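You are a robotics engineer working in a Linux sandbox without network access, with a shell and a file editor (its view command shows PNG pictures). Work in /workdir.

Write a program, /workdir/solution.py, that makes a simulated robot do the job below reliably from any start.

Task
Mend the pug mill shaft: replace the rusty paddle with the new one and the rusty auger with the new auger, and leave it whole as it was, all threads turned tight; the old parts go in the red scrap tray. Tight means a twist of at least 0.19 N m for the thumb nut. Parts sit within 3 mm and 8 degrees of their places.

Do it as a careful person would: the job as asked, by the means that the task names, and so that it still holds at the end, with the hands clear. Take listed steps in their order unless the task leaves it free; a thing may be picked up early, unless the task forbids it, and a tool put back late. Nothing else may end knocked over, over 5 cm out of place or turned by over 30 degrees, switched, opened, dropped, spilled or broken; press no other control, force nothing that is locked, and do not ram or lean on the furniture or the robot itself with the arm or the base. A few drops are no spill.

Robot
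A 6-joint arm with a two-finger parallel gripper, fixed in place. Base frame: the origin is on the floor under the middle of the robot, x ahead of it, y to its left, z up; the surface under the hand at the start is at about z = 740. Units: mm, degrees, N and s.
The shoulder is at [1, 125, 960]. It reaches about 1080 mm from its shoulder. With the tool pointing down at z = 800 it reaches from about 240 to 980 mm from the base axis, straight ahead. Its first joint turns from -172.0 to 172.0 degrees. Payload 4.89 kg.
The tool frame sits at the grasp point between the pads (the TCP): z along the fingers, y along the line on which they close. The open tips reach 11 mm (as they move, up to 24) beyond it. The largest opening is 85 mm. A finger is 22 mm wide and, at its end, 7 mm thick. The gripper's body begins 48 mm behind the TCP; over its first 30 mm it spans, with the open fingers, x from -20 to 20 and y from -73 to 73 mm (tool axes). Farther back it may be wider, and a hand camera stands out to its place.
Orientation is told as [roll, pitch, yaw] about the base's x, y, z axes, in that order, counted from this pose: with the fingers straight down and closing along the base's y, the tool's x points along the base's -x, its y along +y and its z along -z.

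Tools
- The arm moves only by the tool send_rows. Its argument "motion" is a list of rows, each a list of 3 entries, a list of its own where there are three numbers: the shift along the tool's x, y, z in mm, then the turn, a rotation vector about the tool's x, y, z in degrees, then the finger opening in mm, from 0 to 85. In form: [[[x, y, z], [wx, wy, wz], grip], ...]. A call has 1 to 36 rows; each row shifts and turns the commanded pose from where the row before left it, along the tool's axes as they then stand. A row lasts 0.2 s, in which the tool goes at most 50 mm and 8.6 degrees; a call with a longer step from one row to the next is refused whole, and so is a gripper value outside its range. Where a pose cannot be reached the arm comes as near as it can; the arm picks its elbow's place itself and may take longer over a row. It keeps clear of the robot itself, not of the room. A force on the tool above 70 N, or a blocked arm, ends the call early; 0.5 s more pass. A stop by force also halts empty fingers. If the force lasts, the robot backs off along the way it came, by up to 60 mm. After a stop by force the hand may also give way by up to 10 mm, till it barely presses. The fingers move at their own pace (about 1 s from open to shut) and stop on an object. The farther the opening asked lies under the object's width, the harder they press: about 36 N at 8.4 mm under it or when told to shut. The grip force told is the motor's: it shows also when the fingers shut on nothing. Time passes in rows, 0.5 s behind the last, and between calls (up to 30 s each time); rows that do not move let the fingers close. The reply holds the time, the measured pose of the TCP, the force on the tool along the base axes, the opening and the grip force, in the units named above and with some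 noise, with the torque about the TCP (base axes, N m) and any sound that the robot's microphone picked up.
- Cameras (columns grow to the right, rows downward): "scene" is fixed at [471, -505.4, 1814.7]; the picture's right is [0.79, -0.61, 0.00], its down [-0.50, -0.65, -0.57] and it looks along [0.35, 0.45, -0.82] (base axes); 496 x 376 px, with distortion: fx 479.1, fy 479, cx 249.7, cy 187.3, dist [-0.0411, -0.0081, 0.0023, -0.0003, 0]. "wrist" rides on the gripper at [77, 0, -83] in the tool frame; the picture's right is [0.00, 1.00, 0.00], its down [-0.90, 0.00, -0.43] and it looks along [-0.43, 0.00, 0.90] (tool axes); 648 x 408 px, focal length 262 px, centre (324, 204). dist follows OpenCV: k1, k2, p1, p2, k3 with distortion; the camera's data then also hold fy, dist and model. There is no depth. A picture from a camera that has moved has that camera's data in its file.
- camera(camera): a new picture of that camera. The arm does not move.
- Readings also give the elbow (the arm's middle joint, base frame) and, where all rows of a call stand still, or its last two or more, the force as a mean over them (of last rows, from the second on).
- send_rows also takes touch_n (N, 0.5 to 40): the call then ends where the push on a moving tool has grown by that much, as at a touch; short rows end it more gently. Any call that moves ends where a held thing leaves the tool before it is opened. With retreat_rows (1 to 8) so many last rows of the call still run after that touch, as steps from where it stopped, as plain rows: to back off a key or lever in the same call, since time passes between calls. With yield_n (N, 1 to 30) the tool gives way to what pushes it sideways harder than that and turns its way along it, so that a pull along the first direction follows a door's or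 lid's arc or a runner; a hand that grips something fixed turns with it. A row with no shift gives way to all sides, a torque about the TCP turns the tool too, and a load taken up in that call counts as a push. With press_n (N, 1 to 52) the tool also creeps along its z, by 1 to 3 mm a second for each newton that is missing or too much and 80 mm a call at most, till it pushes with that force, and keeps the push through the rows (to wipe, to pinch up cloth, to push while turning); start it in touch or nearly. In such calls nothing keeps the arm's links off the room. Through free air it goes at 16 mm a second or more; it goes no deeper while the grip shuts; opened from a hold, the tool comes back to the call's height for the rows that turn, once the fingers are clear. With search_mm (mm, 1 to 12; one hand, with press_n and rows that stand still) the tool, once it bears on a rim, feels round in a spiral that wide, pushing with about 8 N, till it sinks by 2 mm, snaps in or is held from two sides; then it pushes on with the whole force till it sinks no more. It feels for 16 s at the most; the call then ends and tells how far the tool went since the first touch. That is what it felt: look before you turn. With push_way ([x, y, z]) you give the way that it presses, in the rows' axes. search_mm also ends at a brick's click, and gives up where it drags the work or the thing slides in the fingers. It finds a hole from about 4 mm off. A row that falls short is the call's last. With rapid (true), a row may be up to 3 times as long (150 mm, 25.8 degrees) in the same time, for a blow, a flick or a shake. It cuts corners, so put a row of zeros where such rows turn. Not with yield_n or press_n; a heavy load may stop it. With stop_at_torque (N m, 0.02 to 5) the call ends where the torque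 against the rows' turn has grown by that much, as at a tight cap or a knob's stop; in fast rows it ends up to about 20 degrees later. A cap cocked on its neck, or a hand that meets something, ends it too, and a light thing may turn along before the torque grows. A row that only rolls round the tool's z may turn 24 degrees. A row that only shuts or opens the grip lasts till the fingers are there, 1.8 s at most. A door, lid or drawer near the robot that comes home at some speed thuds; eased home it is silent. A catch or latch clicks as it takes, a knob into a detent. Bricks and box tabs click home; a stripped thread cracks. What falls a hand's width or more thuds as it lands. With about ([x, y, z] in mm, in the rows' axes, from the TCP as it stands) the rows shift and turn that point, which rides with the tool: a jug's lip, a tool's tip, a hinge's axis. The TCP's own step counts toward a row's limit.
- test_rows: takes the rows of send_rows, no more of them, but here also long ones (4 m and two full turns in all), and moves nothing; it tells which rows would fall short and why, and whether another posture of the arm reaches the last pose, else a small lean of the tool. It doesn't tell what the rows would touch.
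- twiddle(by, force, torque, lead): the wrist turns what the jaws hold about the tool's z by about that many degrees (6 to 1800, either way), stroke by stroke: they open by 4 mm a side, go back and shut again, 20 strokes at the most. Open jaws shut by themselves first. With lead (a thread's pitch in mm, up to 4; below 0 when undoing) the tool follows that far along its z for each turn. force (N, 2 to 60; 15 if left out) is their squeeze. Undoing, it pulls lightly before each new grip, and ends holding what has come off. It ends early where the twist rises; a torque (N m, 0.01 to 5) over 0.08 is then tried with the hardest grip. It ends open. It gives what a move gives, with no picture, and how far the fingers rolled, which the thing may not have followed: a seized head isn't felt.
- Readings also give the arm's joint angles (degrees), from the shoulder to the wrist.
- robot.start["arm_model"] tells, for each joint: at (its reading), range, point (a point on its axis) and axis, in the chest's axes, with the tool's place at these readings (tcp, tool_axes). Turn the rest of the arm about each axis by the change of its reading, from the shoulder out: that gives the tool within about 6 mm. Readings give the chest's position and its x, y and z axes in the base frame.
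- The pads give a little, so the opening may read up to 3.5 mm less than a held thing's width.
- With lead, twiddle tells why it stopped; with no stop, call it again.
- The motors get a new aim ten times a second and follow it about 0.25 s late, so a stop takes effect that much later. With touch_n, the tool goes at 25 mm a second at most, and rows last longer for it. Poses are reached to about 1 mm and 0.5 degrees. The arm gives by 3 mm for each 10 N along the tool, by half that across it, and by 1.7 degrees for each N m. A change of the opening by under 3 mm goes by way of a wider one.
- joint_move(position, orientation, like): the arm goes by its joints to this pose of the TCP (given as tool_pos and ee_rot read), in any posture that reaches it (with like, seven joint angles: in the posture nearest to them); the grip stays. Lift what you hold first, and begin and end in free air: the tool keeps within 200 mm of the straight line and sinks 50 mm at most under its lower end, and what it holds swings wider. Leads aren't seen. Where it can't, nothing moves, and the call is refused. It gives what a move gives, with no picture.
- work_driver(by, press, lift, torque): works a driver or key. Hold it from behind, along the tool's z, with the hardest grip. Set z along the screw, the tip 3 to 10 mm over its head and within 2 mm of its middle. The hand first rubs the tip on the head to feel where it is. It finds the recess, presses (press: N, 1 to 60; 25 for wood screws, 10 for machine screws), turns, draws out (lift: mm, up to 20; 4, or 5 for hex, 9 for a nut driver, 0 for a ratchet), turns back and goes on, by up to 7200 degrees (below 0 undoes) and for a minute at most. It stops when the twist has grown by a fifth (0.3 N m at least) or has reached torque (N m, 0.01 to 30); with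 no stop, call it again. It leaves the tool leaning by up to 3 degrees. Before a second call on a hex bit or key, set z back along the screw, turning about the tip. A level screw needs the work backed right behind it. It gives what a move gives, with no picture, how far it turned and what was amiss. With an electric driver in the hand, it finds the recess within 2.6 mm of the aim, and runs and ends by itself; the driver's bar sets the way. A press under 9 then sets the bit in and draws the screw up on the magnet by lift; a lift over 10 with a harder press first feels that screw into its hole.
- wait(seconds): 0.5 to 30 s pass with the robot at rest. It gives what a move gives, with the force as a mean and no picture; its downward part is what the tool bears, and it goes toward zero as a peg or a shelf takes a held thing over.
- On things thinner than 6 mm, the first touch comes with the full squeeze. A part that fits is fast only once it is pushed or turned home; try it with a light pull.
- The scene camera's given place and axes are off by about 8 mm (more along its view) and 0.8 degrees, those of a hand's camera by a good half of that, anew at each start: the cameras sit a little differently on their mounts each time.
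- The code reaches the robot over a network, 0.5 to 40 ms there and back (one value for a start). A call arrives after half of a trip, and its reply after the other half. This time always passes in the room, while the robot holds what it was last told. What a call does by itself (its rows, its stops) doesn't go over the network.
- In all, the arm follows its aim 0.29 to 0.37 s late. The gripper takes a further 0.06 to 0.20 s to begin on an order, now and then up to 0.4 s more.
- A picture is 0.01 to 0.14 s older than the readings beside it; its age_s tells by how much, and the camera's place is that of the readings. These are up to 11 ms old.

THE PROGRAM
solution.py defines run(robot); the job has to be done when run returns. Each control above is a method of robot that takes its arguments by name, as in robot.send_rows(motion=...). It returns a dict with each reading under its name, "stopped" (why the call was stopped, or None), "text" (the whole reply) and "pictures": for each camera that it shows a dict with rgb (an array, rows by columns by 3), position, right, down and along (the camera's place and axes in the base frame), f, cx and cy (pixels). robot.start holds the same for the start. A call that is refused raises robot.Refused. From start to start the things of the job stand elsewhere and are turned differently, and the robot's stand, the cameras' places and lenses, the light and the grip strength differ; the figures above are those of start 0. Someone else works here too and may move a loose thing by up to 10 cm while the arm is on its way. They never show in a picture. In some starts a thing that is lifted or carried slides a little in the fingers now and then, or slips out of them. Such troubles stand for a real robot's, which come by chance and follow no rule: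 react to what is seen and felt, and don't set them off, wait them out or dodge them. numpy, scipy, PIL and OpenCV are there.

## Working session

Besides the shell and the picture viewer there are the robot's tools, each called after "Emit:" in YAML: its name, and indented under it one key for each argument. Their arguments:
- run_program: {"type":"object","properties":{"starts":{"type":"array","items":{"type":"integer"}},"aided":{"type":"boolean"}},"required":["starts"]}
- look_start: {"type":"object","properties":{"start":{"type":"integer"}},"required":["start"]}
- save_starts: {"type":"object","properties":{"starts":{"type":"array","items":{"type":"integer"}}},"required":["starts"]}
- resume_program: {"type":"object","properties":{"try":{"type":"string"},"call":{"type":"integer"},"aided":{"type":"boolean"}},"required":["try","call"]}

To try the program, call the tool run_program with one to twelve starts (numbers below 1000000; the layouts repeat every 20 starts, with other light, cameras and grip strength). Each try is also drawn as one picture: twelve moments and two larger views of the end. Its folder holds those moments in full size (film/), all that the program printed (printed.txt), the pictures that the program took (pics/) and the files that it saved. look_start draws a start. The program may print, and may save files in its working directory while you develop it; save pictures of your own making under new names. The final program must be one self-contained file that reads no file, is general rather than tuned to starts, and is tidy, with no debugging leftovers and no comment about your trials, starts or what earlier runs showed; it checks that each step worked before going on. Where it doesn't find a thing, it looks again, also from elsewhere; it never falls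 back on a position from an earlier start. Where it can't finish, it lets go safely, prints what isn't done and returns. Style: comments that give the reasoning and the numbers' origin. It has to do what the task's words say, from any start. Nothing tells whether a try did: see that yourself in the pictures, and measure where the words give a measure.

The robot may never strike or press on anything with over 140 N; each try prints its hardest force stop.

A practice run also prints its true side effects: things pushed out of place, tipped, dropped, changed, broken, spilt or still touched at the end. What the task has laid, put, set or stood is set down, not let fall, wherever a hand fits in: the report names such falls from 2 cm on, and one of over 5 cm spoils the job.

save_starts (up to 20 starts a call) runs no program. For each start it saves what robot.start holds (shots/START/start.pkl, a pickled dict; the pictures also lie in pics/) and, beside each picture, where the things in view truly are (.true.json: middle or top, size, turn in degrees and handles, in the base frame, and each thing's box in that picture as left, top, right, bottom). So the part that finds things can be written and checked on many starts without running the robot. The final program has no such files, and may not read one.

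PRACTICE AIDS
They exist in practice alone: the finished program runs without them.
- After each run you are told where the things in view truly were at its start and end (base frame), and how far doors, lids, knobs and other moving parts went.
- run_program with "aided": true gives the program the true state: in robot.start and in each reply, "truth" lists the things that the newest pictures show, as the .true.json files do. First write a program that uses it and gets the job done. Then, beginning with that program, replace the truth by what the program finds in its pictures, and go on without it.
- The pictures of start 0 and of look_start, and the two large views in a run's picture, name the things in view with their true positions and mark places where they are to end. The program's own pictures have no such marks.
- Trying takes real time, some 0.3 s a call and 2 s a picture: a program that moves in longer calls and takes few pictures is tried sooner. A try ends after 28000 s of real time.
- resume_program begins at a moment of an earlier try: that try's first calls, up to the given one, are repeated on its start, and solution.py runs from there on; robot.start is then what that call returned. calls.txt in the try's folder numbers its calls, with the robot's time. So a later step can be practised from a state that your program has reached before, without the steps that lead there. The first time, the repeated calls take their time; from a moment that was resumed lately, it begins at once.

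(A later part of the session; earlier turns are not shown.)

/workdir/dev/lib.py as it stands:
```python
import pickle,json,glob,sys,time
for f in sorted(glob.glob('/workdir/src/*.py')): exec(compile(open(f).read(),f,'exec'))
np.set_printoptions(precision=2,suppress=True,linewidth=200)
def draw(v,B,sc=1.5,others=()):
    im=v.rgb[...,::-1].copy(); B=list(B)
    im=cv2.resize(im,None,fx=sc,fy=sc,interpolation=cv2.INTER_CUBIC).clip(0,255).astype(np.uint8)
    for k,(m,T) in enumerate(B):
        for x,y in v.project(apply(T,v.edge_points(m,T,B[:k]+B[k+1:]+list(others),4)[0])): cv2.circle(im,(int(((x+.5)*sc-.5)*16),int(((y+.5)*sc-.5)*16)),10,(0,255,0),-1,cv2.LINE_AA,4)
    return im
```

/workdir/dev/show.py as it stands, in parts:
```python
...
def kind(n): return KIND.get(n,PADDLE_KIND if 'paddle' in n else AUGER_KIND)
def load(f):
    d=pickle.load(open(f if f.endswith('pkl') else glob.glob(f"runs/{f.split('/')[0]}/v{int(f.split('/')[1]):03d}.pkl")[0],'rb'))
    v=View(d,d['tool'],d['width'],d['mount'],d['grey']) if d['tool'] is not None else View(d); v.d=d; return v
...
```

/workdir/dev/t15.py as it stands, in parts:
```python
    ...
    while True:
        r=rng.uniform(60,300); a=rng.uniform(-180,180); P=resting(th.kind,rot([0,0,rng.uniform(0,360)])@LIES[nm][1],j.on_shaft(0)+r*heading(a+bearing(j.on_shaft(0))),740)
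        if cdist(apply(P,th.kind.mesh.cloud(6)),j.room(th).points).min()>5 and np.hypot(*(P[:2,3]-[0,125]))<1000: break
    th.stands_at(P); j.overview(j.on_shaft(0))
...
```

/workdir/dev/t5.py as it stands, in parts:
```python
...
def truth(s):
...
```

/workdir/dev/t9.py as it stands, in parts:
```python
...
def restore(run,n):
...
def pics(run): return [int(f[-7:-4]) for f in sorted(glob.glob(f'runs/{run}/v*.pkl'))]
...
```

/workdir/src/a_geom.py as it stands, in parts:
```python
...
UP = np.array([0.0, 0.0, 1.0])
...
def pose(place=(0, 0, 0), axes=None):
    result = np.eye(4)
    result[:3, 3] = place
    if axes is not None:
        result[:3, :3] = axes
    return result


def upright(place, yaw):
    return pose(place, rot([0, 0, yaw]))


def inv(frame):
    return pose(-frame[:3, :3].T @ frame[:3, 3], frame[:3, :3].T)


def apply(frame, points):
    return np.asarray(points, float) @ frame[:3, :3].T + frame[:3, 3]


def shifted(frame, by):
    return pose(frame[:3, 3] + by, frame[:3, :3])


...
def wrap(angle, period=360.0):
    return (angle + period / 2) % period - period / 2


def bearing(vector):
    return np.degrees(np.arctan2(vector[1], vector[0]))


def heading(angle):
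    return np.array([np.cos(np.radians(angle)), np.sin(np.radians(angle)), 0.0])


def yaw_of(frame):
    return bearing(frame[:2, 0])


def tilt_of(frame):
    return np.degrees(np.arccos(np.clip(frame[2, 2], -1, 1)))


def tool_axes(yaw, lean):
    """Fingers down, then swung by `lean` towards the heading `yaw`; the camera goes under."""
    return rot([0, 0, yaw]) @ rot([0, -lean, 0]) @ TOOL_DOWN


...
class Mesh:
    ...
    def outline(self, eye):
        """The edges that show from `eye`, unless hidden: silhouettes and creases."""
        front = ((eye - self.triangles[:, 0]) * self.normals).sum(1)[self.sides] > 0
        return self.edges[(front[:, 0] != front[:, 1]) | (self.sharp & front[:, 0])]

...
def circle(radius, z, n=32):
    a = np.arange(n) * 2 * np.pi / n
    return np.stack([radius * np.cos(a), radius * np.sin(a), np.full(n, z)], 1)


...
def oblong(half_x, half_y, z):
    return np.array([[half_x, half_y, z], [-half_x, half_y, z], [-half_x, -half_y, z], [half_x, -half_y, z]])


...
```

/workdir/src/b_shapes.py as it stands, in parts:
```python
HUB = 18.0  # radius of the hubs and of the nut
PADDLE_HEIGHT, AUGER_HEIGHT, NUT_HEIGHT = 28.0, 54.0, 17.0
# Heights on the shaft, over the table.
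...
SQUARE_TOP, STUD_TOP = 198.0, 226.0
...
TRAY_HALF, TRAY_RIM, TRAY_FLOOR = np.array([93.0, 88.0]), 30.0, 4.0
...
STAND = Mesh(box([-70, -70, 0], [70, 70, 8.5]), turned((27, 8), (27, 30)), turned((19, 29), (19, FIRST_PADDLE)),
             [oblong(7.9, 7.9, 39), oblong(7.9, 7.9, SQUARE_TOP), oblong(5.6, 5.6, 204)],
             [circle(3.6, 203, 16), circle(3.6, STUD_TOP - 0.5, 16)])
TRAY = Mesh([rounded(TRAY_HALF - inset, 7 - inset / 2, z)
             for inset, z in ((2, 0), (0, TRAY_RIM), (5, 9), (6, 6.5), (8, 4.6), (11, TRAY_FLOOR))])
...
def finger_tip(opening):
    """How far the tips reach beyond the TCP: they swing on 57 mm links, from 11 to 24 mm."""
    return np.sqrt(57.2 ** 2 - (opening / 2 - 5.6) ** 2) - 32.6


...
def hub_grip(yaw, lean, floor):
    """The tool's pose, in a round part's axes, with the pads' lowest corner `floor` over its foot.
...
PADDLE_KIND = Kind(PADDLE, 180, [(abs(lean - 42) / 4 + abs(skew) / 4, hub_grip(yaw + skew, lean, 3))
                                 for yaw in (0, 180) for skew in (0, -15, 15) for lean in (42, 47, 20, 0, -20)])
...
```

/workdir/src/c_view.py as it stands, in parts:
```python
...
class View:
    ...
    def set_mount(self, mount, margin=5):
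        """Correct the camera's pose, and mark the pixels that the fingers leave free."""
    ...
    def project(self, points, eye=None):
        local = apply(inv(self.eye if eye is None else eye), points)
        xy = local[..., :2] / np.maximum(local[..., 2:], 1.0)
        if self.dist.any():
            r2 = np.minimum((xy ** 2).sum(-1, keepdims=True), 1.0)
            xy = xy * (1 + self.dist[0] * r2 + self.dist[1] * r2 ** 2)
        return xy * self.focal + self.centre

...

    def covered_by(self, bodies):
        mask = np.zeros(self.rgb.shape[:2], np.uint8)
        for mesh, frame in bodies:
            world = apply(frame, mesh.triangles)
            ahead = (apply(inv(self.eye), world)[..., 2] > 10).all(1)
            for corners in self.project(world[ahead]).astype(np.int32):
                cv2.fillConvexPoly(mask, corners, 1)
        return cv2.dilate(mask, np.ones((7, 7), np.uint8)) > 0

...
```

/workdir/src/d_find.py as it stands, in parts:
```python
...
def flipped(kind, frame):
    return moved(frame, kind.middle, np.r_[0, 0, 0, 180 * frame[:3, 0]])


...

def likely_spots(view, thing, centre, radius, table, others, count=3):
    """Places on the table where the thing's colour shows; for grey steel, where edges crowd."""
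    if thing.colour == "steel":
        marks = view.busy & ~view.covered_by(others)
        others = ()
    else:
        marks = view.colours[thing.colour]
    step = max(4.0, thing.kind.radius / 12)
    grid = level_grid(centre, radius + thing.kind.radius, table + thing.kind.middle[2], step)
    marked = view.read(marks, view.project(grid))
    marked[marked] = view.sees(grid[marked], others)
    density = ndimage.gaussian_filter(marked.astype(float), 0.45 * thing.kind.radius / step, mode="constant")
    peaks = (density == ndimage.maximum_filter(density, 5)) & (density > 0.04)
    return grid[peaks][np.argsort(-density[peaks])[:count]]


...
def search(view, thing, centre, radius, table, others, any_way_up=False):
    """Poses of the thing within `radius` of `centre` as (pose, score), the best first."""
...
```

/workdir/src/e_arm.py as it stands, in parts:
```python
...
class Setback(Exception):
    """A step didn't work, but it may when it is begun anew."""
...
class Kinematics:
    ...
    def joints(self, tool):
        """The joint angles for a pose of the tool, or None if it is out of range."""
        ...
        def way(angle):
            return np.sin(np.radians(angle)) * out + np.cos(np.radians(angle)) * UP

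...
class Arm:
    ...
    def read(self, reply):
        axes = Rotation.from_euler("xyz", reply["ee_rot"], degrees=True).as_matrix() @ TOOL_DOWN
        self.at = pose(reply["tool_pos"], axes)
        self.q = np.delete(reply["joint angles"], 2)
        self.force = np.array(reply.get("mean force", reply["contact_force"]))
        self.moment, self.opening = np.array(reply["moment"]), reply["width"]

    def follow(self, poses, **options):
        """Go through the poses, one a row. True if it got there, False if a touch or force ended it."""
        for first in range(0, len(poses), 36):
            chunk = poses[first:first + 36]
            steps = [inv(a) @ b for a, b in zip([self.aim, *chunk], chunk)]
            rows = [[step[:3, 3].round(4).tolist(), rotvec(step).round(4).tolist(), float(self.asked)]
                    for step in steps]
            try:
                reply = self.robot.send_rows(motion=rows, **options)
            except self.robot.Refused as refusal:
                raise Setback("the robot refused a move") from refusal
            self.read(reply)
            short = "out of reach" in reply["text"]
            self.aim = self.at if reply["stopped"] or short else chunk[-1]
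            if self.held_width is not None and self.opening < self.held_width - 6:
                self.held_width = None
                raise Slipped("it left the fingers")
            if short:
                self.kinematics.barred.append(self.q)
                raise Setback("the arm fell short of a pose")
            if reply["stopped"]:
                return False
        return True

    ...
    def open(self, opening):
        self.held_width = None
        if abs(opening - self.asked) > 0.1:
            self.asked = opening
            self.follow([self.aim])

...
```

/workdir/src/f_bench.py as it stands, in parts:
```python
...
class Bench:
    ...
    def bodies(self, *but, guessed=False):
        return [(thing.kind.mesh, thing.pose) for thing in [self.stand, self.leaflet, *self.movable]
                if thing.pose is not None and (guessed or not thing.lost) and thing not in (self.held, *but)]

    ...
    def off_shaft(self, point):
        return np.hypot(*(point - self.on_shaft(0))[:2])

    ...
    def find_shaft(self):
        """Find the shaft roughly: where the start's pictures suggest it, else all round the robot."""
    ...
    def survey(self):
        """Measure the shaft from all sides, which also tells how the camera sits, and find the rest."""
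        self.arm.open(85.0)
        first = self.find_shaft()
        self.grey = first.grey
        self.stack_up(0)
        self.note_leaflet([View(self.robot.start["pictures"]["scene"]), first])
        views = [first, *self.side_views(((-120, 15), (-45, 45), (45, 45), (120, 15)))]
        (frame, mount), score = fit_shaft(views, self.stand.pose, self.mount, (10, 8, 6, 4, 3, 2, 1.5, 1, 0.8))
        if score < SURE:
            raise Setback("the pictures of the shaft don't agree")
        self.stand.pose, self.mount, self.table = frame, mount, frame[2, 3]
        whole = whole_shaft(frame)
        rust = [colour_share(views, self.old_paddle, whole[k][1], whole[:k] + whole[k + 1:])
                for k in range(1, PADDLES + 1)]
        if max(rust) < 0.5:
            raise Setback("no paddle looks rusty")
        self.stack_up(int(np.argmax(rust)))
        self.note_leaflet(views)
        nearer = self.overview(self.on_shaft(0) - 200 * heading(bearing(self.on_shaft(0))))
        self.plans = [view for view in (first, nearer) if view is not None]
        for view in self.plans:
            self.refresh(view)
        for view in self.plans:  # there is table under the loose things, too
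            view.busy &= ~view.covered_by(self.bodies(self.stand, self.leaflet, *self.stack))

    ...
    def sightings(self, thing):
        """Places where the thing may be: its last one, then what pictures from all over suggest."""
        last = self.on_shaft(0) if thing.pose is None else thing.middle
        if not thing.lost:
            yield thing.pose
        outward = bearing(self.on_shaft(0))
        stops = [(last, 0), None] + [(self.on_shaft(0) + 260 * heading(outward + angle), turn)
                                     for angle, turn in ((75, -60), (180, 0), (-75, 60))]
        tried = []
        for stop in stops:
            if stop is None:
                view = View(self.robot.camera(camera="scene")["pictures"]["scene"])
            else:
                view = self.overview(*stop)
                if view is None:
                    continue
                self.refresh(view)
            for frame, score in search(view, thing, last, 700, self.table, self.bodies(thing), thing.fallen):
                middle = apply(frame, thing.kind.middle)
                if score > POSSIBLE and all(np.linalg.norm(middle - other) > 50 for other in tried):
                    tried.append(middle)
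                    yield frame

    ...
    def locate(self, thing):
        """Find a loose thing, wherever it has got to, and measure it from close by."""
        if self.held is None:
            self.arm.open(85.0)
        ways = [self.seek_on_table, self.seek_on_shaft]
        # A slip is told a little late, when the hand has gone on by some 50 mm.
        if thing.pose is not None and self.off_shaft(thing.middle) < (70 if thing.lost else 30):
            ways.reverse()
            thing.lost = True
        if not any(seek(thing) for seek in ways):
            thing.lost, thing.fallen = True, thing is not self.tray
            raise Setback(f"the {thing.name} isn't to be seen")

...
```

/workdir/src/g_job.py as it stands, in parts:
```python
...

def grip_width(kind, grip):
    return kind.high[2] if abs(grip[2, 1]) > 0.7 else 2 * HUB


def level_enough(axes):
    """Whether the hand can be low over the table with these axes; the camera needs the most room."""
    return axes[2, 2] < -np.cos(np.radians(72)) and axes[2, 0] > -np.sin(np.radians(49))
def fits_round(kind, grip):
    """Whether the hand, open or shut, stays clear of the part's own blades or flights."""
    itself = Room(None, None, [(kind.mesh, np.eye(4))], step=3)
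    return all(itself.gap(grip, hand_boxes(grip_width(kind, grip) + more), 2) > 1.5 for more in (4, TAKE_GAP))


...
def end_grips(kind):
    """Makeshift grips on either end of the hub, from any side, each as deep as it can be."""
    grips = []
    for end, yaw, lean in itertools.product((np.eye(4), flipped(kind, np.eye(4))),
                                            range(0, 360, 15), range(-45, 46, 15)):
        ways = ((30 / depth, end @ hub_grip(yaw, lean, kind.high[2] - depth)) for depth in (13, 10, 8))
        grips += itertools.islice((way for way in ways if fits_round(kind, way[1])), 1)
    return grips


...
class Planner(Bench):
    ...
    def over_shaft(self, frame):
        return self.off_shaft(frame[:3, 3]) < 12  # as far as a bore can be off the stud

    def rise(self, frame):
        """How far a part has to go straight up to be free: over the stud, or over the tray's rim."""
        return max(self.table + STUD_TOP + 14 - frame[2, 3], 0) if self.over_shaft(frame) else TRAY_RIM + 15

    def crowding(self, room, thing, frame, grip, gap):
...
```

```bash
cd /workdir && python - <<'E'
p='src/e_arm.py'; s=open(p).read()
s=s.replace('''    def follow(self, poses, **options):
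''','''    def unwind(self):
        """If the arm is turned far round or its wrist is flipped, go by the joints to a usual posture."""
        for share, radius in itertools.product((0.5, 0.25, 0), (550, 700)):
            usual = self.kinematics.joints(self.at)
            if usual is not None and np.abs(usual - self.q).max() < 20:
                return
            # Towards straight ahead, and upwards by the 50 mm that such a move may sink.
            yaw = float(share * bearing(self.at[:3, 3]))
            place = radius * heading(yaw) + (self.at[2, 3] + 50) * UP
            q = self.kinematics.joints(pose(place, tool_axes(yaw, 0)))
            if q is not None:
                with contextlib.suppress(self.robot.Refused):
                    self.read(self.robot.joint_move(position=place.tolist(), orientation=[0, 0, yaw],
                                                    like=np.insert(q, 2, 0).tolist()))
                    self.aim = self.at
        raise Setback("the arm doesn't get into a working posture")

    def follow(self, poses, **options):
''')
open(p,'w').write(s)
p='src/f_bench.py'; s=open(p).read()
s=s.replace('''        self.arm.open(85.0)
        first = self.find_shaft()''','''        self.arm.open(85.0)
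        self.arm.unwind()
        first = self.find_shaft()''')
open(p,'w').write(s)
E
grep -v '^    #' runs/016_start50/log.txt | cut -c1-170 | sed -n '38,130p'; cat dev/show.py
```

```text
  -> in hand slid [-0.2 -0.1  0.3] [-0.5 -0.   0.2] rusty auger: [ 817.5 -285.8  888.5] yaw -14.9 tilt 0.8  ERR [ 0.5 -0.8  1.5] yaw 0.1 truetilt 1
  -> refresh MOVED 5 scrap tray: [ 821.6 -240.5  745.4] yaw 45.0 tilt 0.0  ERR [ 1.6 -0.5  1.4] yaw 0.0 truetilt None
[184s #83] touch_down 
  -> touch_down cpu 0.0 True off [-0.2  2.1 -0.1]
[193s #86] let_go
[197s #89] move good paddle table_places
[197s #89] choose good paddle  <lambda>
  -> choose cpu 0.0 grip lean 42 goal [ 478.6 -314.5  741.4] yaw 147 tilt 0
[197s #89] reach good paddle 
  -> reach cpu 0.2 good paddle: [ 600.7 -460.   879.4] yaw 135.1 tilt 0.0  ERR [-0.3 -0.   1.4] yaw 0.1 truetilt 0 lean 42
[211s #97] lift
  -> in hand slid [-0.3 -0.2  0.1] [ 0.   0.2 -0.2] good paddle: [ 600.5 -459.7  994.2] yaw 135.1 tilt 0.3  ERR [ 0.5 -0.7  1.2] yaw 0.1 truetilt 0
[218s #100] put table_places
[218s #100] choose good paddle  <lambda>
  -> choose cpu 0.0 grip lean 42 goal [ 478.6 -314.5  741.4] yaw 147 tilt 0
### DEV DROP good paddle at [529.8, -492.2, 1010.1] call 102
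!!! [223s #103] SETBACK it left the fingers
[223s #103] locate good paddle
[225s #104] overview  
[248s #111] inspect good paddle
[259s #114] inspect good paddle
  -> refresh MOVED 5 scrap tray: [ 821.  -237.9  745.5] yaw 45.1 tilt 0.1  ERR [1.  2.1 1.5] yaw 0.1 truetilt None
[268s #117] inspect good paddle
[268s #117] overview  
  -> refresh MOVED 4 scrap tray: [ 820.5 -242.2  745.5] yaw 45.1 tilt 0.1  ERR [ 0.5 -2.2  1.5] yaw 0.1 truetilt None
[286s #123] inspect good paddle
[295s #126] inspect good paddle
!!! [295s #126] SETBACK there is no place to look from
[295s #126] locate good paddle
[295s #126] overview  
[314s #132] inspect good paddle
!!! [314s #132] SETBACK there is no place to look from
[314s #132] locate good paddle
[314s #132] overview  
[329s #136] inspect good paddle
[329s #136] overview  
[348s #142] inspect good paddle
[350s #145] inspect good paddle
[350s #145] overview  
[368s #151] inspect good paddle
[368s #151] overview  
[385s #157] inspect good paddle
[394s #160] seek_on_shaft good paddle
  -> seek_on_shaft cpu 3.0 True
  -> locate cpu 39.5 good paddle: [ 600.7 -460.   879.4] yaw 135.1 tilt 0.0  ERR [-0.3 -1.   1.4] yaw 0.1 truetilt 0
[408s #166] move good paddle table_places
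[408s #166] choose good paddle  <lambda>
  -> choose cpu 0.0 grip lean 42 goal [ 478.6 -314.5  741.4] yaw 147 tilt 0
[408s #166] reach good paddle 
  -> reach cpu 0.1 good paddle: [ 600.7 -460.   879.4] yaw 135.1 tilt 0.0  ERR [-0.3 -1.   1.4] yaw 0.1 truetilt 0 lean 42
[422s #171] lift
  -> in hand slid [-0.7 -0.1  0. ] [ 0.4  0.2 -0.1] good paddle: [ 600.9 -459.6  994.8] yaw 134.9 tilt 0.5  ERR [-0.1 -0.6  1.8] yaw -0.1 truetilt 0
[428s #174] put table_places
[428s #174] choose good paddle  <lambda>
  -> choose cpu 0.0 grip lean 42 goal [ 478.6 -314.5  741.4] yaw 147 tilt 0
### DEV DROP good paddle at [490.2, -344.4, 1032.5] call 176
!!! [434s #177] SETBACK it left the fingers
[434s #177] locate good paddle
[435s #178] overview  
  -> refresh MOVED 4 scrap tray: [ 816.1 -240.9  745.5] yaw 44.8 tilt 0.1  ERR [-3.9 -0.9  1.5] yaw -0.2 truetilt None
[451s #184] inspect good paddle
[471s #191] inspect good paddle
[489s #197] inspect good paddle
[500s #200] inspect good paddle
[516s #206] inspect good paddle
[530s #209] overview  
  -> refresh MOVED 4 scrap tray: [ 820.2 -242.2  745.5] yaw 45.2 tilt 0.1  ERR [ 0.2 -2.2  1.5] yaw 0.2 truetilt None
[554s #215] inspect good paddle
[554s #215] overview  
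[569s #221] inspect good paddle
[581s #224] overview  
[609s #230] inspect good paddle
[619s #233] seek_on_shaft good paddle
  -> seek_on_shaft cpu 2.6 False
!!! [636s #239] SETBACK the good paddle isn't to be seen
[636s #239] locate good paddle
[636s #239] overview  
[653s #245] inspect good paddle
[675s #252] inspect good paddle
[679s #255] inspect good paddle
[702s #261] inspect good paddle
[708s #264] inspect good paddle
[722s #267] overview  
  -> refresh MOVED 4 scrap tray: [ 820.6 -241.9  745.5] yaw 45.2 tilt 0.1  ERR [ 0.6 -1.9  1.5] yaw 0.2 truetilt None
[746s #273] inspect good paddle
!!! [746s #273] SETBACK there is no place to look from
[746s #273] locate good paddle
[746s #273] overview  
[766s #279] inspect good paddle
[782s #283] inspect good paddle
[791s #286] inspect good paddle
[798s #289] inspect good paddle
[801s #292] inspect good paddle
exec(open('/workdir/dev/lib.py').read())
KIND={'shaft':STAND_KIND,'leaflet':LEAFLET_KIND,'scrap tray':TRAY_KIND,'thumb nut':NUT_KIND}
def kind(n): return KIND.get(n,PADDLE_KIND if 'paddle' in n else AUGER_KIND)
def load(f):
    d=pickle.load(open(f if f.endswith('pkl') else glob.glob(f"runs/{f.split('/')[0]}/v{int(f.split('/')[1]):03d}.pkl")[0],'rb'))
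    v=View(d,d['tool'],d['width'],d['mount'],d['grey']) if d['tool'] is not None else View(d); v.d=d; return v
if __name__=='__main__':
    cols,sc=int(sys.argv[1]),float(sys.argv[2]); ims=[]
    for f in sys.argv[3:]:
        v=load(f); d=v.d
        B=[(kind(n).mesh,P if k-2!=d['held'] else d['tool']@d['in_hand']) for k,(n,P,lost,fallen) in enumerate(d['things']) if not lost]
        im=draw(v,B,sc); cv2.putText(im,f,(3,12),0,0.4,(0,255,255),1); ims.append(im)
    H=max(i.shape[0] for i in ims);W=max(i.shape[1] for i in ims)
    M=np.zeros((H*((len(ims)+cols-1)//cols),W*cols,3),np.uint8)
    for k,i in enumerate(ims): M[k//cols*H:k//cols*H+i.shape[0],k%cols*W:k%cols*W+i.shape[1]]=i
    cv2.imwrite('/tmp/m.png',M)
```

```bash
cd /workdir && ls runs/016_start50/v*.pkl | sed 's/.*v//; s/.pkl//' | tr '\n' ' '; python dev/show.py 3 0.9 016_start50/181 016_start50/184 016_start50/187 016_start50/191 016_start50/194 016_start50/197
```

```text
003 006 009 012 015 018 058 065 068 071 080 083 100 107 108 111 114 117 120 123 126 129 132 133 136 139 142 145 148 151 154 157 160 163 166 174 181 184 187 188 191 194 197 200 203 206 209 212 215 218 221 224 227 230 233 236 239 242 245 248 249 252 255 258 261 264 267 270 273 276 279 280 283 286 289 292 295 298 301 304 307 310 313 314 317 320 323 326 329 332 335 338 
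```

View /tmp/m.png

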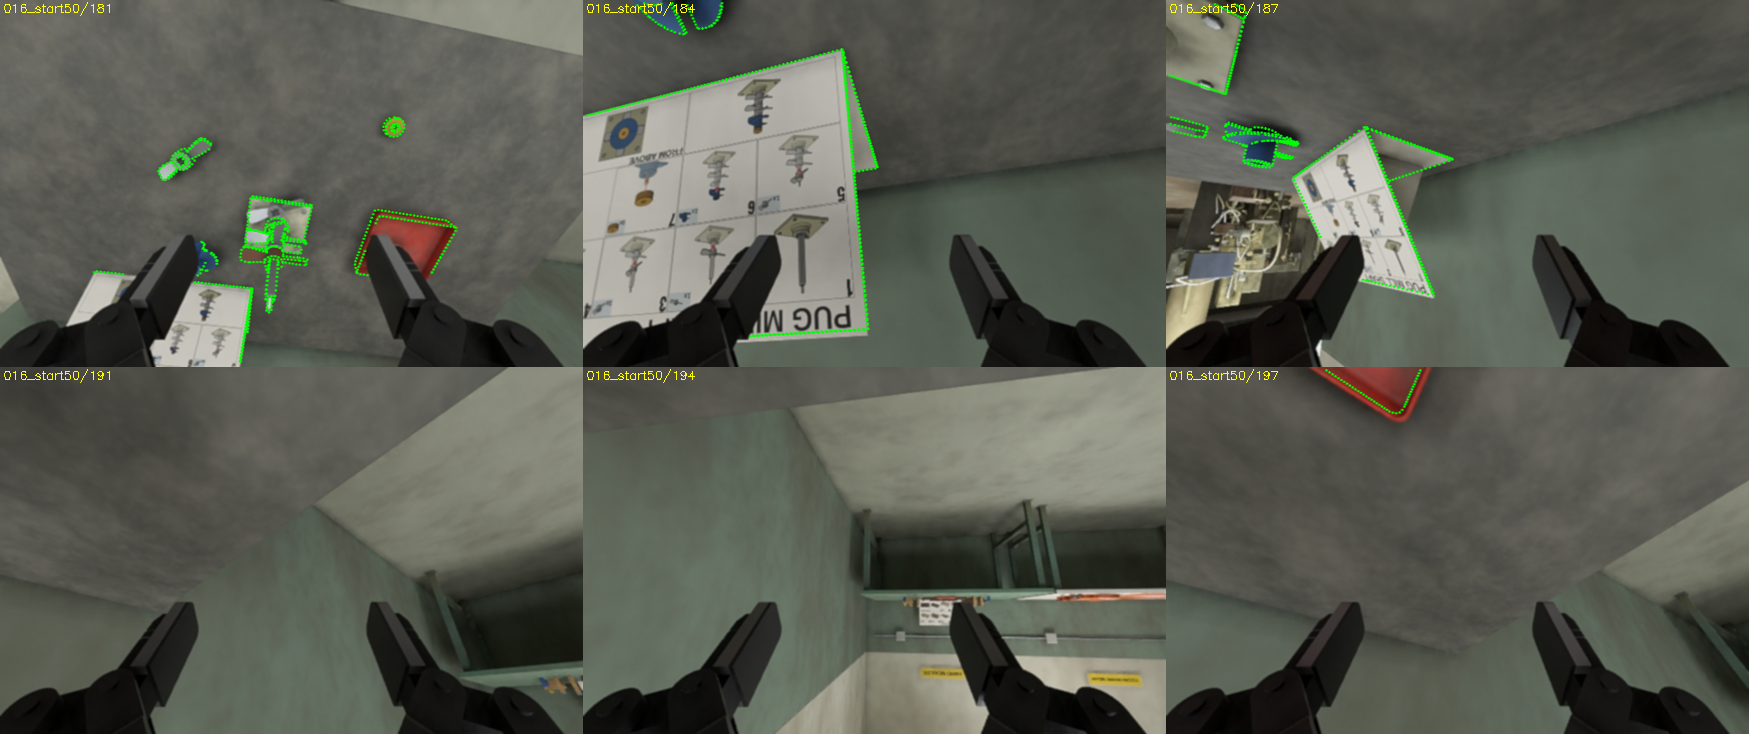

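```bash
cd /workdir && cat dev/t9.py; python - <<'E'
import pickle
d=pickle.load(open('/workdir/runs/016_start50/v181.pkl','rb'))
for t in d['truth']: print({k:v for k,v in t.items() if k not in('box',)})
E
```

```text
exec(open('/workdir/dev/show.py').read().split("if __name__")[0])
class R: pass
def restore(run,n):
    s=int(run.split('start')[1])%20; r=R(); r.start=pickle.load(open(f'shots/{s}/start.pkl','rb')); j=Job(r)
    v=load(f'{run}/{n}'); d=v.d; j.mount,j.grey,j.table=d['mount'],d['grey'],d['table']
    for t,(nm,P,lost,fallen) in zip([j.stand,j.leaflet,*j.movable],d['things']): t.pose,t.lost,t.fallen=P,lost,fallen
    j.stack=[j.movable[k] for k in d['stack']]
    if d['held'] is not None: j.held=j.movable[d['held']]; j.in_hand=j.as_gripped=d['in_hand']
    j.arm.aim=j.arm.at=d['tool']; j.arm.q=j.arm.kinematics.joints(d['tool']); j.arm.opening=d['width']
    pl=R(); pl.clutter=lambda spot,r: float(np.hypot(*(spot-j.on_shaft(0))[:2])>280); j.plans=[pl]
    return j,v
def pics(run): return [int(f[-7:-4]) for f in sorted(glob.glob(f'runs/{run}/v*.pkl'))]
if __name__=='__main__': pass
{'name': 'paddle', 'centre': [601.0, -459.0, 794.0], 'size': [132.0, 36.0, 28.0], 'yaw': -135.0, 'tilt': 0, 'foot_top_z': [780.0, 808.0]}
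{'name': 'paddle', 'centre': [601.0, -460.0, 822.0], 'size': [132.0, 36.0, 28.0], 'yaw': -44.0, 'tilt': 0, 'foot_top_z': [808.0, 836.0]}
{'name': 'paddle', 'centre': [352.0, -512.0, 754.0], 'size': [132.0, 36.0, 28.0], 'yaw': 89.0, 'tilt': 0, 'foot_top_z': [740.0, 768.0]}
{'name': 'paddle', 'centre': [554.0, -426.0, 764.0], 'size': [132.0, 36.0, 28.0], 'yaw': -107.0, 'tilt': 180, 'foot_top_z': [750.0, 778.0]}
{'name': 'auger', 'centre': [562.0, -674.0, 767.0], 'size': [92.0, 92.0, 54.0], 'yaw': -57.0, 'tilt': 0, 'foot_top_z': [740.0, 794.0]}
{'name': 'thumb nut', 'centre': [540.0, -131.0, 748.0], 'size': [36.0, 36.0, 17.0], 'yaw': 67.0, 'tilt': 180, 'foot_top_z': [740.0, 757.0]}
{'name': 'rusty paddle', 'centre': [601.0, -460.0, 850.0], 'size': [132.0, 36.0, 28.0], 'yaw': -135.0, 'tilt': 0, 'foot_top_z': [836.0, 864.0]}
{'name': 'rusty auger', 'centre': [817.0, -284.0, 771.0], 'size': [92.0, 92.0, 54.0], 'yaw': 165.0, 'tilt': 0, 'foot_top_z': [744.0, 798.0]}
{'name': 'red scrap tray', 'top': [820.0, -240.0, 744.0], 'size': [184.0, 174.0], 'yaw': -135.0}
```

```bash
cd /workdir && cat > /tmp/x.py <<'E'
exec(open('/workdir/dev/t9.py').read().split("\nif __name")[0])
ims=[]
for run,n in (('016_start50',6),('016_start50',12),('016_start50',236),('015_start41',9)):
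    j,v=restore(run,n)
    j2,_=restore(run,pics(run)[8]); v.set_mount(j2.mount); P=j2.stand.pose
    g=np.arange(-90,90,0.4); x,y=np.meshgrid(g,-g); pts=apply(P,np.stack([x,y,x*0+9],-1))
    px=v.project(pts).astype(np.float32); im=cv2.remap(v.rgb,px,None,cv2.INTER_CUBIC)[...,::-1].clip(0,255).astype(np.uint8).copy()
    for k in range(-80,81,20):
        cv2.circle(im,(int((k+90)/.4),int((90-50)/.4)),1,(0,0,255),-1); cv2.circle(im,(int((k+90)/.4),int((90+50)/.4)),1,(0,0,255),-1)
    ims.append(im)
cv2.imwrite('/tmp/m.png',np.hstack(ims))
E
python /tmp/x.py
```

```text
(no output)
```

View /tmp/m.png

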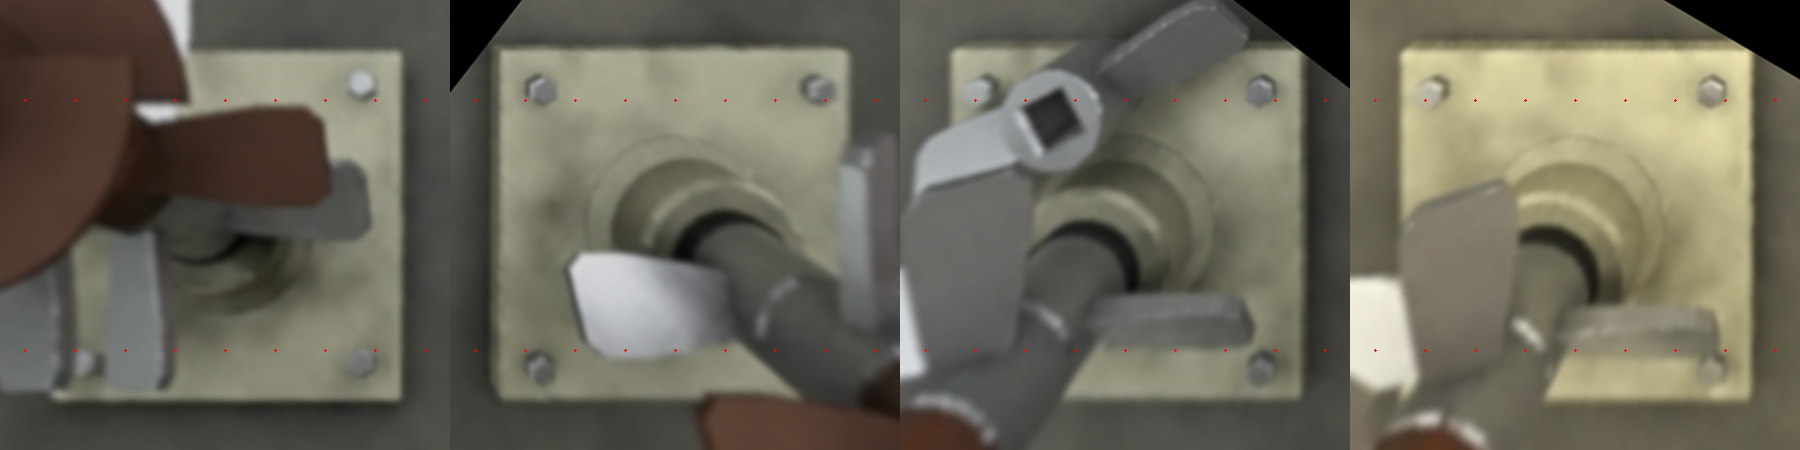

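```bash
cd /workdir && python - <<'E'
def sub(p,a,b):
    s=open(p).read(); assert s.count(a)==1,(p,a,s.count(a)); open(p,'w').write(s.replace(a,b))
sub('src/b_shapes.py','''             [circle(3.6, 203, 16), circle(3.6, STUD_TOP - 0.5, 16)])
''','''             [circle(3.6, 203, 16), circle(3.6, STUD_TOP - 0.5, 16)],
             *([circle(5.8, z, 12) + bolt for z in (8, 14)] for bolt in oblong(55, 55, 0)))
''')
sub('src/c_view.py','''    def covered_by(self, bodies):
        mask = np.zeros(self.rgb.shape[:2], np.uint8)
        for mesh, frame in bodies:
            world = apply(frame, mesh.triangles)
''','''    def covered_by(self, bodies):
        """The pixels of these bodies; of the stand and the tray only the outlines, as parts may lie on them."""
        mask = np.zeros(self.rgb.shape[:2], np.uint8)
        for mesh, frame in bodies:
            pieces = mesh.outline(apply(inv(frame), self.eye[:3, 3])) if mesh in (STAND, TRAY) else mesh.faces
            world = apply(frame, mesh.corners[pieces])
''')
sub('src/d_find.py','''def likely_spots(view, thing, centre, radius, table, others, count=3):
    """Places on the table where the thing's colour shows; for grey steel, where edges crowd."""
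''','''def likely_spots(view, thing, centre, radius, table, others, count=4):
    """Places on the table where the thing's colour shows or, for grey steel, edges crowd; near ones first."""
''')
sub('src/d_find.py','''    return grid[peaks][np.argsort(-density[peaks])[:count]]
''','''    weights = density[peaks] / (np.hypot(*(grid[peaks] - centre)[:, :2].T) + radius / 2)
    return grid[peaks][np.argsort(-weights)[:count]]
''')
sub('src/f_bench.py','''        tried = []
        for stop in stops:''','''        tried, radius = [], 700 if thing is self.nut else 400  # the nut can roll
        for stop in stops:''')
sub('src/f_bench.py','search(view, thing, last, 700, self.table','search(view, thing, last, radius, self.table')
sub('src/f_bench.py','''        # A slip is told a little late, when the hand has gone on by some 50 mm.
        if thing.pose is not None and self.off_shaft(thing.middle) < (70 if thing.lost else 30):''','''        # A slip is told up to half a second late, when the hand may have gone on by 120 mm.
        if thing.pose is not None and self.off_shaft(thing.middle) < (120 if thing.lost else 30):''')
sub('src/g_job.py','''def grip_width(kind, grip):
    return kind.high[2] if abs(grip[2, 1]) > 0.7 else 2 * HUB
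''','''def grip_width(kind, grip):
    """What lies between the pads: a blade, the hub's length or its diameter."""
    if np.hypot(*apply(grip, finger_tip(2 * HUB) * UP)[:2]) > 2 * HUB:
        return BLADE_WIDTH
    return kind.high[2] if abs(grip[2, 1]) > 0.7 else 2 * HUB
''')
sub('src/g_job.py','''    """Makeshift grips on either end of the hub, from any side, each as deep as it can be."""
    grips = []
    for end, yaw, lean in itertools.product((np.eye(4), flipped(kind, np.eye(4))),
                                            range(0, 360, 15), range(-45, 46, 15)):
        ways = ((30 / depth, end @ hub_grip(yaw, lean, kind.high[2] - depth)) for depth in (13, 10, 8))
        grips += itertools.islice((way for way in ways if fits_round(kind, way[1])), 1)
    return grips
''','''    """Makeshift grips: on either end of the hub, from any side and as deep as can be, or on a blade's end."""
    grips = []
    for end, yaw, lean in itertools.product((np.eye(4), flipped(kind, np.eye(4))),
                                            range(0, 360, 15), range(-60, 46, 15)):
        ways = ((30 / depth, end @ hub_grip(yaw, lean, kind.high[2] - depth)) for depth in (13, 10, 8))
        grips += itertools.islice((way for way in ways if fits_round(kind, way[1])), 1)
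    if kind is PADDLE_KIND:
        ways = (upright((0, 0, 0), end) @ shifted(hub_grip(yaw, lean, 3), [54, 0, 0])
                for end in (0, 180) for yaw in (0, 180) for lean in range(-60, 46, 15))
        grips += [(8.0, grip) for grip in ways if fits_round(kind, grip)]
    return grips
''')
sub('src/g_job.py','''        """How far a part has to go straight up to be free: over the stud, or over the tray's rim."""
        return max(self.table + STUD_TOP + 14 - frame[2, 3], 0) if self.over_shaft(frame) else TRAY_RIM + 15
''','''        """How far a part goes straight up: over the stud, over the tray's rim, or under the blades hardly at all."""
        if self.over_shaft(frame):
            return max(self.table + STUD_TOP + 14 - frame[2, 3], 0)
        return TRAY_RIM + 15 if self.off_shaft(frame[:3, 3]) > 2 * PADDLE_KIND.radius else 9
''')
sub('src/b_shapes.py','''PADDLE_HEIGHT, AUGER_HEIGHT''','''BLADE_WIDTH = 26.5  # as seen from above, 54 mm from the axis
PADDLE_HEIGHT, AUGER_HEIGHT''')
E
cat > dev/t18.py <<'E'
exec(open('/workdir/dev/t9.py').read().split("\nif __name")[0])
run='016_start50'
for n in (181,212,218,224,227,188):
    j,v=restore(run,n) if n!=188 else (j,load(f'{run}/188')); th=[t for t in j.good_paddles if t.lost][0]
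    last=np.array([490,-344,754.]); t0=time.time()
    f=search(v,th,last,400,j.table,j.bodies(th),True)
    print(n,round(time.time()-t0,1),likely_spots(v,th,last,400,j.table,j.bodies(th))[:,:2].round().tolist(),[(apply(a,th.kind.middle).round().tolist(),round(tilt_of(a)),round(s,2)) for a,s in f[:4]])
E
python dev/t18.py
```

```text
181 7.5 [[556.0, -426.0], [869.0, -179.0], [578.0, -623.0], [792.0, -371.0]] [([557.0, -431.0, 756.0], 4, np.float64(0.84)), ([554.0, -428.0, 763.0], 4, np.float64(0.83)), ([553.0, -427.0, 765.0], 3, np.float64(0.8)), ([551.0, -428.0, 761.0], 26, np.float64(0.68))]
212 7.9 [[567.0, -420.0], [386.0, -536.0], [732.0, -229.0], [923.0, -782.0]] [([549.0, -433.0, 756.0], 1, np.float64(0.78)), ([553.0, -431.0, 761.0], 7, np.float64(0.74)), ([567.0, -420.0, 792.0], 67, np.float64(0.7)), ([581.0, -440.0, 796.0], 95, np.float64(0.64))]
218 8.7 [[562.0, -426.0], [194.0, -168.0], [792.0, -377.0], [584.0, -623.0]] [([560.0, -432.0, 755.0], 5, np.float64(0.82)), ([559.0, -431.0, 756.0], 3, np.float64(0.8)), ([554.0, -428.0, 764.0], 4, np.float64(0.79)), ([557.0, -430.0, 760.0], 6, np.float64(0.78))]
224 12.8 [[101.0, -261.0], [63.0, -4.0], [57.0, -793.0], [183.0, -86.0]] [([146.0, -255.0, 770.0], 97, np.float64(0.47)), ([59.0, -838.0, 795.0], 93, np.float64(0.45)), ([48.0, -816.0, 766.0], 17, np.float64(0.44)), ([73.0, -820.0, 791.0], 51, np.float64(0.43))]
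227 7.9 [[562.0, -426.0], [693.0, -300.0], [375.0, -552.0], [737.0, -212.0]] [([558.0, -421.0, 756.0], 1, np.float64(0.81)), ([552.0, -429.0, 768.0], 3, np.float64(0.78)), ([551.0, -425.0, 763.0], 32, np.float64(0.66)), ([553.0, -428.0, 761.0], 24, np.float64(0.64))]
188 7.7 [[540.0, -382.0], [145.0, 51.0], [139.0, -196.0], [907.0, -26.0]] [([537.0, -418.0, 775.0], 9, np.float64(0.79)), ([550.0, -411.0, 761.0], 11, np.float64(0.79)), ([550.0, -410.0, 761.0], 11, np.float64(0.78)), ([553.0, -408.0, 756.0], 3, np.float64(0.78))]
```

```bash
cd /workdir && sed -e 's/r=rng.uniform(60,300)/r=rng.uniform(45,130)/' -e 's/,740)$/,740)\n        if np.abs(apply(inv(j.stand.pose),apply(P,th.kind.middle))[:2]).max()<68: P=shifted(P,UP*11)/' -e 's/\.min()>5 and/.min()>2.4 and/' dev/t15.py > dev/t19.py; export OMP_NUM_THREADS=1 OPENBLAS_NUM_THREADS=1
timeout 550 python dev/t19.py 1 8 > /tmp/a.txt & timeout 550 python dev/t19.py 2 8 > /tmp/b.txt; wait; grep -h -E 'ROUTE|NO|\{' /tmp/a.txt /tmp/b.txt | cut -c1-300
```

```text
Traceback (most recent call last):
  File "/workdir/dev/t19.py", line 17, in <module>
    v=j.look_at(th.middle,190+th.kind.radius,but=j.loose()); o=sim(j,th,j.shaft_places)
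                                                               ~~~^^^^^^^^^^^^^^^^^^^^^
  File "<string>", line 22, in sim
  File "/workdir/src/g_job.py", line 131, in plan_grip
    grips = self.usable(thing, kind.grips + end_grips(kind) + side_grips(kind, thing.pose))
                                                              ~~~~~~~~~~^^^^^^^^^^^^^^^^^^
  File "/workdir/src/g_job.py", line 55, in side_grips
    width = grip_width(kind, axes)
  File "/workdir/src/g_job.py", line 12, in grip_width
    if np.hypot(*apply(grip, finger_tip(2 * HUB) * UP)[:2]) > 2 * HUB:
                 ~~~~~^^^^^^^^^^^^^^^^^^^^^^^^^^^^^^^^
  File "/workdir/src/a_geom.py", line 55, in apply
    return np.asarray(points, float) @ frame[:3, :3].T + frame[:3, 3]
                                                         ~~~~~^^^^^^^
IndexError: index 3 is out of bounds for axis 1 with size 3
Traceback (most recent call last):
  File "/workdir/dev/t19.py", line 17, in <module>
    v=j.look_at(th.middle,190+th.kind.radius,but=j.loose()); o=sim(j,th,j.shaft_places)
                                                               ~~~^^^^^^^^^^^^^^^^^^^^^
  File "<string>", line 22, in sim
  File "/workdir/src/g_job.py", line 131, in plan_grip
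    grips = self.usable(thing, kind.grips + end_grips(kind) + side_grips(kind, thing.pose))
                                                              ~~~~~~~~~~^^^^^^^^^^^^^^^^^^
  File "/workdir/src/g_job.py", line 55, in side_grips
    width = grip_width(kind, axes)
  File "/workdir/src/g_job.py", line 12, in grip_width
    if np.hypot(*apply(grip, finger_tip(2 * HUB) * UP)[:2]) > 2 * HUB:
                 ~~~~~^^^^^^^^^^^^^^^^^^^^^^^^^^^^^^^^
  File "/workdir/src/a_geom.py", line 55, in apply
    return np.asarray(points, float) @ frame[:3, :3].T + frame[:3, 3]
                                                         ~~~~~^^^^^^^
IndexError: index 3 is out of bounds for axis 1 with size 3
```

```bash
cd /workdir && sed -i 's/width = grip_width(kind, axes)/width = grip_width(kind, pose(axes=axes))/' src/g_job.py; export OMP_NUM_THREADS=1 OPENBLAS_NUM_THREADS=1
timeout 550 python dev/t19.py 1 8 > /tmp/a.txt & timeout 550 python dev/t19.py 2 8 > /tmp/b.txt; wait; grep -h -E 'ROUTE|NO|\{' /tmp/a.txt /tmp/b.txt | cut -c1-300 | sort
```

```text
augerL 16 off 115 dir -46 R 817 top -134 yaw -71: new auger: NO GRIP 0s
augerL 6 off 104 dir 14 R 878 top 107 yaw -10: new auger: NO GRIP 0s
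augerU 14 off 127 dir 6 R 886 top -67 yaw -25: new auger: NO GRIP 2s
augerU 3 off 123 dir 5 R 850 top -63 yaw 46: new auger>rig l10 c8.7/0.0 NOWAYheld 3s !! new auger>sha l0 c0.0/0.4
nutD 3 off 47 dir -137 R 698 top -20 yaw 70: thumb nut: NO GRIP 1s
nutD 6 off 107 dir -6 R 878 top 161 yaw 71: thumb nut: NO GRIP 1s
nutR 1 off 58 dir -24 R 724 top 67 yaw -23: thumb nut: NO GRIP 1s
nutR 11 off 66 dir -36 R 946 top -43 yaw 47: thumb nut: NO GRIP 1s
nutR 16 off 98 dir 69 R 750 top 173 yaw 83: thumb nut: NO GRIP 1s
nutR 17 off 62 dir 47 R 761 top 147 yaw 57: thumb nut: NO GRIP 1s
nutR 2 off 87 dir -155 R 580 top -34 yaw 56: thumb nut: NO GRIP 1s
nutR 3 off 96 dir -86 R 743 top -51 yaw 39: thumb nut: NO GRIP 1s
nutR 7 off 52 dir 128 R 689 top -140 yaw -50: thumb nut: NO GRIP 1s
nutR 8 off 49 dir 65 R 996 top 139 yaw 49: thumb nut: NO GRIP 1s
nutR 9 off 91 dir 162 R 800 top -101 yaw -11: thumb nut: NO GRIP 1s
nutU 11 off 52 dir -4 R 948 top 64 yaw -40: thumb nut: NO GRIP 3s
nutU 15 off 47 dir -120 R 819 top -19 yaw 71: thumb nut: NO GRIP 4s
nutU 17 off 57 dir 20 R 766 top -57 yaw -30: thumb nut: NO GRIP 2s
nutU 3 off 120 dir -10 R 848 top -61 yaw 38: thumb nut: NO GRIP 2s
padU 5 off 49 dir 8 R 937 top 41 yaw -46: new paddl>rig l15 c1.7/0.0 NOWAYheld 4s !! new paddl>sha l42 c0.0/2.5
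{'augerL': '7/8', 'augerD': '8/8', 'augerU': '6/8', 'padS': '8/8', 'padU': '8/8', 'nutD': '6/8', 'nutR': '3/8', 'nutU': '4/8'}
{'augerL': '7/8', 'augerD': '8/8', 'augerU': '8/8', 'padS': '8/8', 'padU': '7/8', 'nutD': '8/8', 'nutR': '4/8', 'nutU': '8/8'}
```

```bash
cd /workdir && cat > /tmp/x.py <<'E'
exec(open('/workdir/dev/t7.py').read().split("\nif __name")[0])
for s in range(20):
    T=truth(s); S=T['stand']; I=inv(S)
    f=lambda k: apply(I,T[k][:3,3])[:2].round().astype(int).tolist() if k in T else None
    Rr=lambda k: int(np.hypot(*(T[k][:2,3]-[0,125]))) if k in T else None
    print(s,'yaw',round(yaw_of(S)),'base in stand',apply(I,[0,0,0])[:2].round(),'sh',apply(I,[0,125,0])[:2].round(),'pad',f('paddle'),'aug',f('auger'),'leaf',f('leaflet'),round(wrap(yaw_of(T['leaflet'])-yaw_of(S))),'R',[Rr(k) for k in ('stand','tray','paddle','auger')])
E
python /tmp/x.py
```

```text
0 yaw -90 base in stand [ 100. -800.] sh [ -25. -800.] pad [199, -117] aug [147, 115] leaf [299, 195] 4 R [800, 849, 718, 931]
1 yaw -45 base in stand [ 200. -750.] sh [ 112. -662.] pad [63, -128] aug [339, 17] leaf [204, 198] 4 R [671, 784, 536, 715]
2 yaw 0 base in stand [-400. -650.] sh [-400. -525.] pad [202, -199] aug [228, 52] leaf [350, 160] 1 R [660, 532, 684, 852]
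3 yaw -45 base in stand [ 250. -800.] sh [ 161. -711.] pad [165, 108] aug [166, 5] leaf [251, 157] 10 R [729, 854, 819, 716]
4 yaw -90 base in stand [  50. -800.] sh [ -75. -800.] pad [253, -42] aug [177, 92] leaf [200, 164] -6 R [803, 833, 825, 926]
5 yaw -135 base in stand [  50. -800.] sh [ -38. -888.] pad [76, -217] aug [197, 59] leaf [285, 184] 12 R [888, 928, 680, 975]
6 yaw -90 base in stand [ 450. -700.] sh [ 325. -700.] pad [179, 73] aug [-28, 231] leaf [326, 195] 13 R [771, 945, 786, 995]
7 yaw -90 base in stand [ -50. -700.] sh [-175. -700.] pad [-62, 244] aug [288, 96] leaf [230, 185] -2 R [721, 712, 950, 920]
8 yaw -135 base in stand [-400. -750.] sh [-489. -838.] pad [161, -95] aug [-54, 168] leaf [280, 145] 7 R [969, 857, 987, 1095]
9 yaw -135 base in stand [  50. -800.] sh [ -38. -888.] pad [335, -124] aug [261, 78] leaf [369, 196] 6 R [888, 928, 850, 1011]
10 yaw -135 base in stand [ 100. -750.] sh [  11. -839.] pad [213, -139] aug [179, 124] leaf [246, 200] 2 R [838, 897, 727, 976]
11 yaw -180 base in stand [ 350. -700.] sh [ 350. -825.] pad [180, -175] aug [315, 100] leaf [213, 171] -7 R [896, 1056, 671, 925]
12 yaw -45 base in stand [-350. -699.] sh [-438. -611.] pad [107, -163] aug [154, 109] leaf [324, 176] 4 R [751, 624, 705, 932]
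13 yaw -90 base in stand [ 400. -650.] sh [ 275. -650.] pad [217, -42] aug [156, 127] leaf [282, 192] -11 R [705, 874, 610, 786]
14 yaw 0 base in stand [-350. -800.] sh [-350. -675.] pad [272, -3] aug [-3, -160] leaf [255, 132] -4 R [760, 676, 915, 620]
15 yaw -45 base in stand [-350. -800.] sh [-438. -711.] pad [253, -170] aug [100, -176] leaf [366, 90] 5 R [835, 723, 878, 759]
16 yaw -45 base in stand [ 100. -800.] sh [  11. -711.] pad [11, -209] aug [262, -170] leaf [236, 140] -14 R [711, 781, 502, 596]
17 yaw -45 base in stand [ 150. -800.] sh [  62. -712.] pad [139, -168] aug [206, 68] leaf [321, 156] -8 R [714, None, 549, 793]
18 yaw -90 base in stand [ 200. -650.] sh [  75. -650.] pad [321, 90] aug [178, 84] leaf [213, 196] 7 R [654, 755, 779, 741]
19 yaw -90 base in stand [ 100. -650.] sh [ -25. -650.] pad [-9, 218] aug [210, 3] leaf [307, 165] 3 R [650, 709, 868, 693]
```

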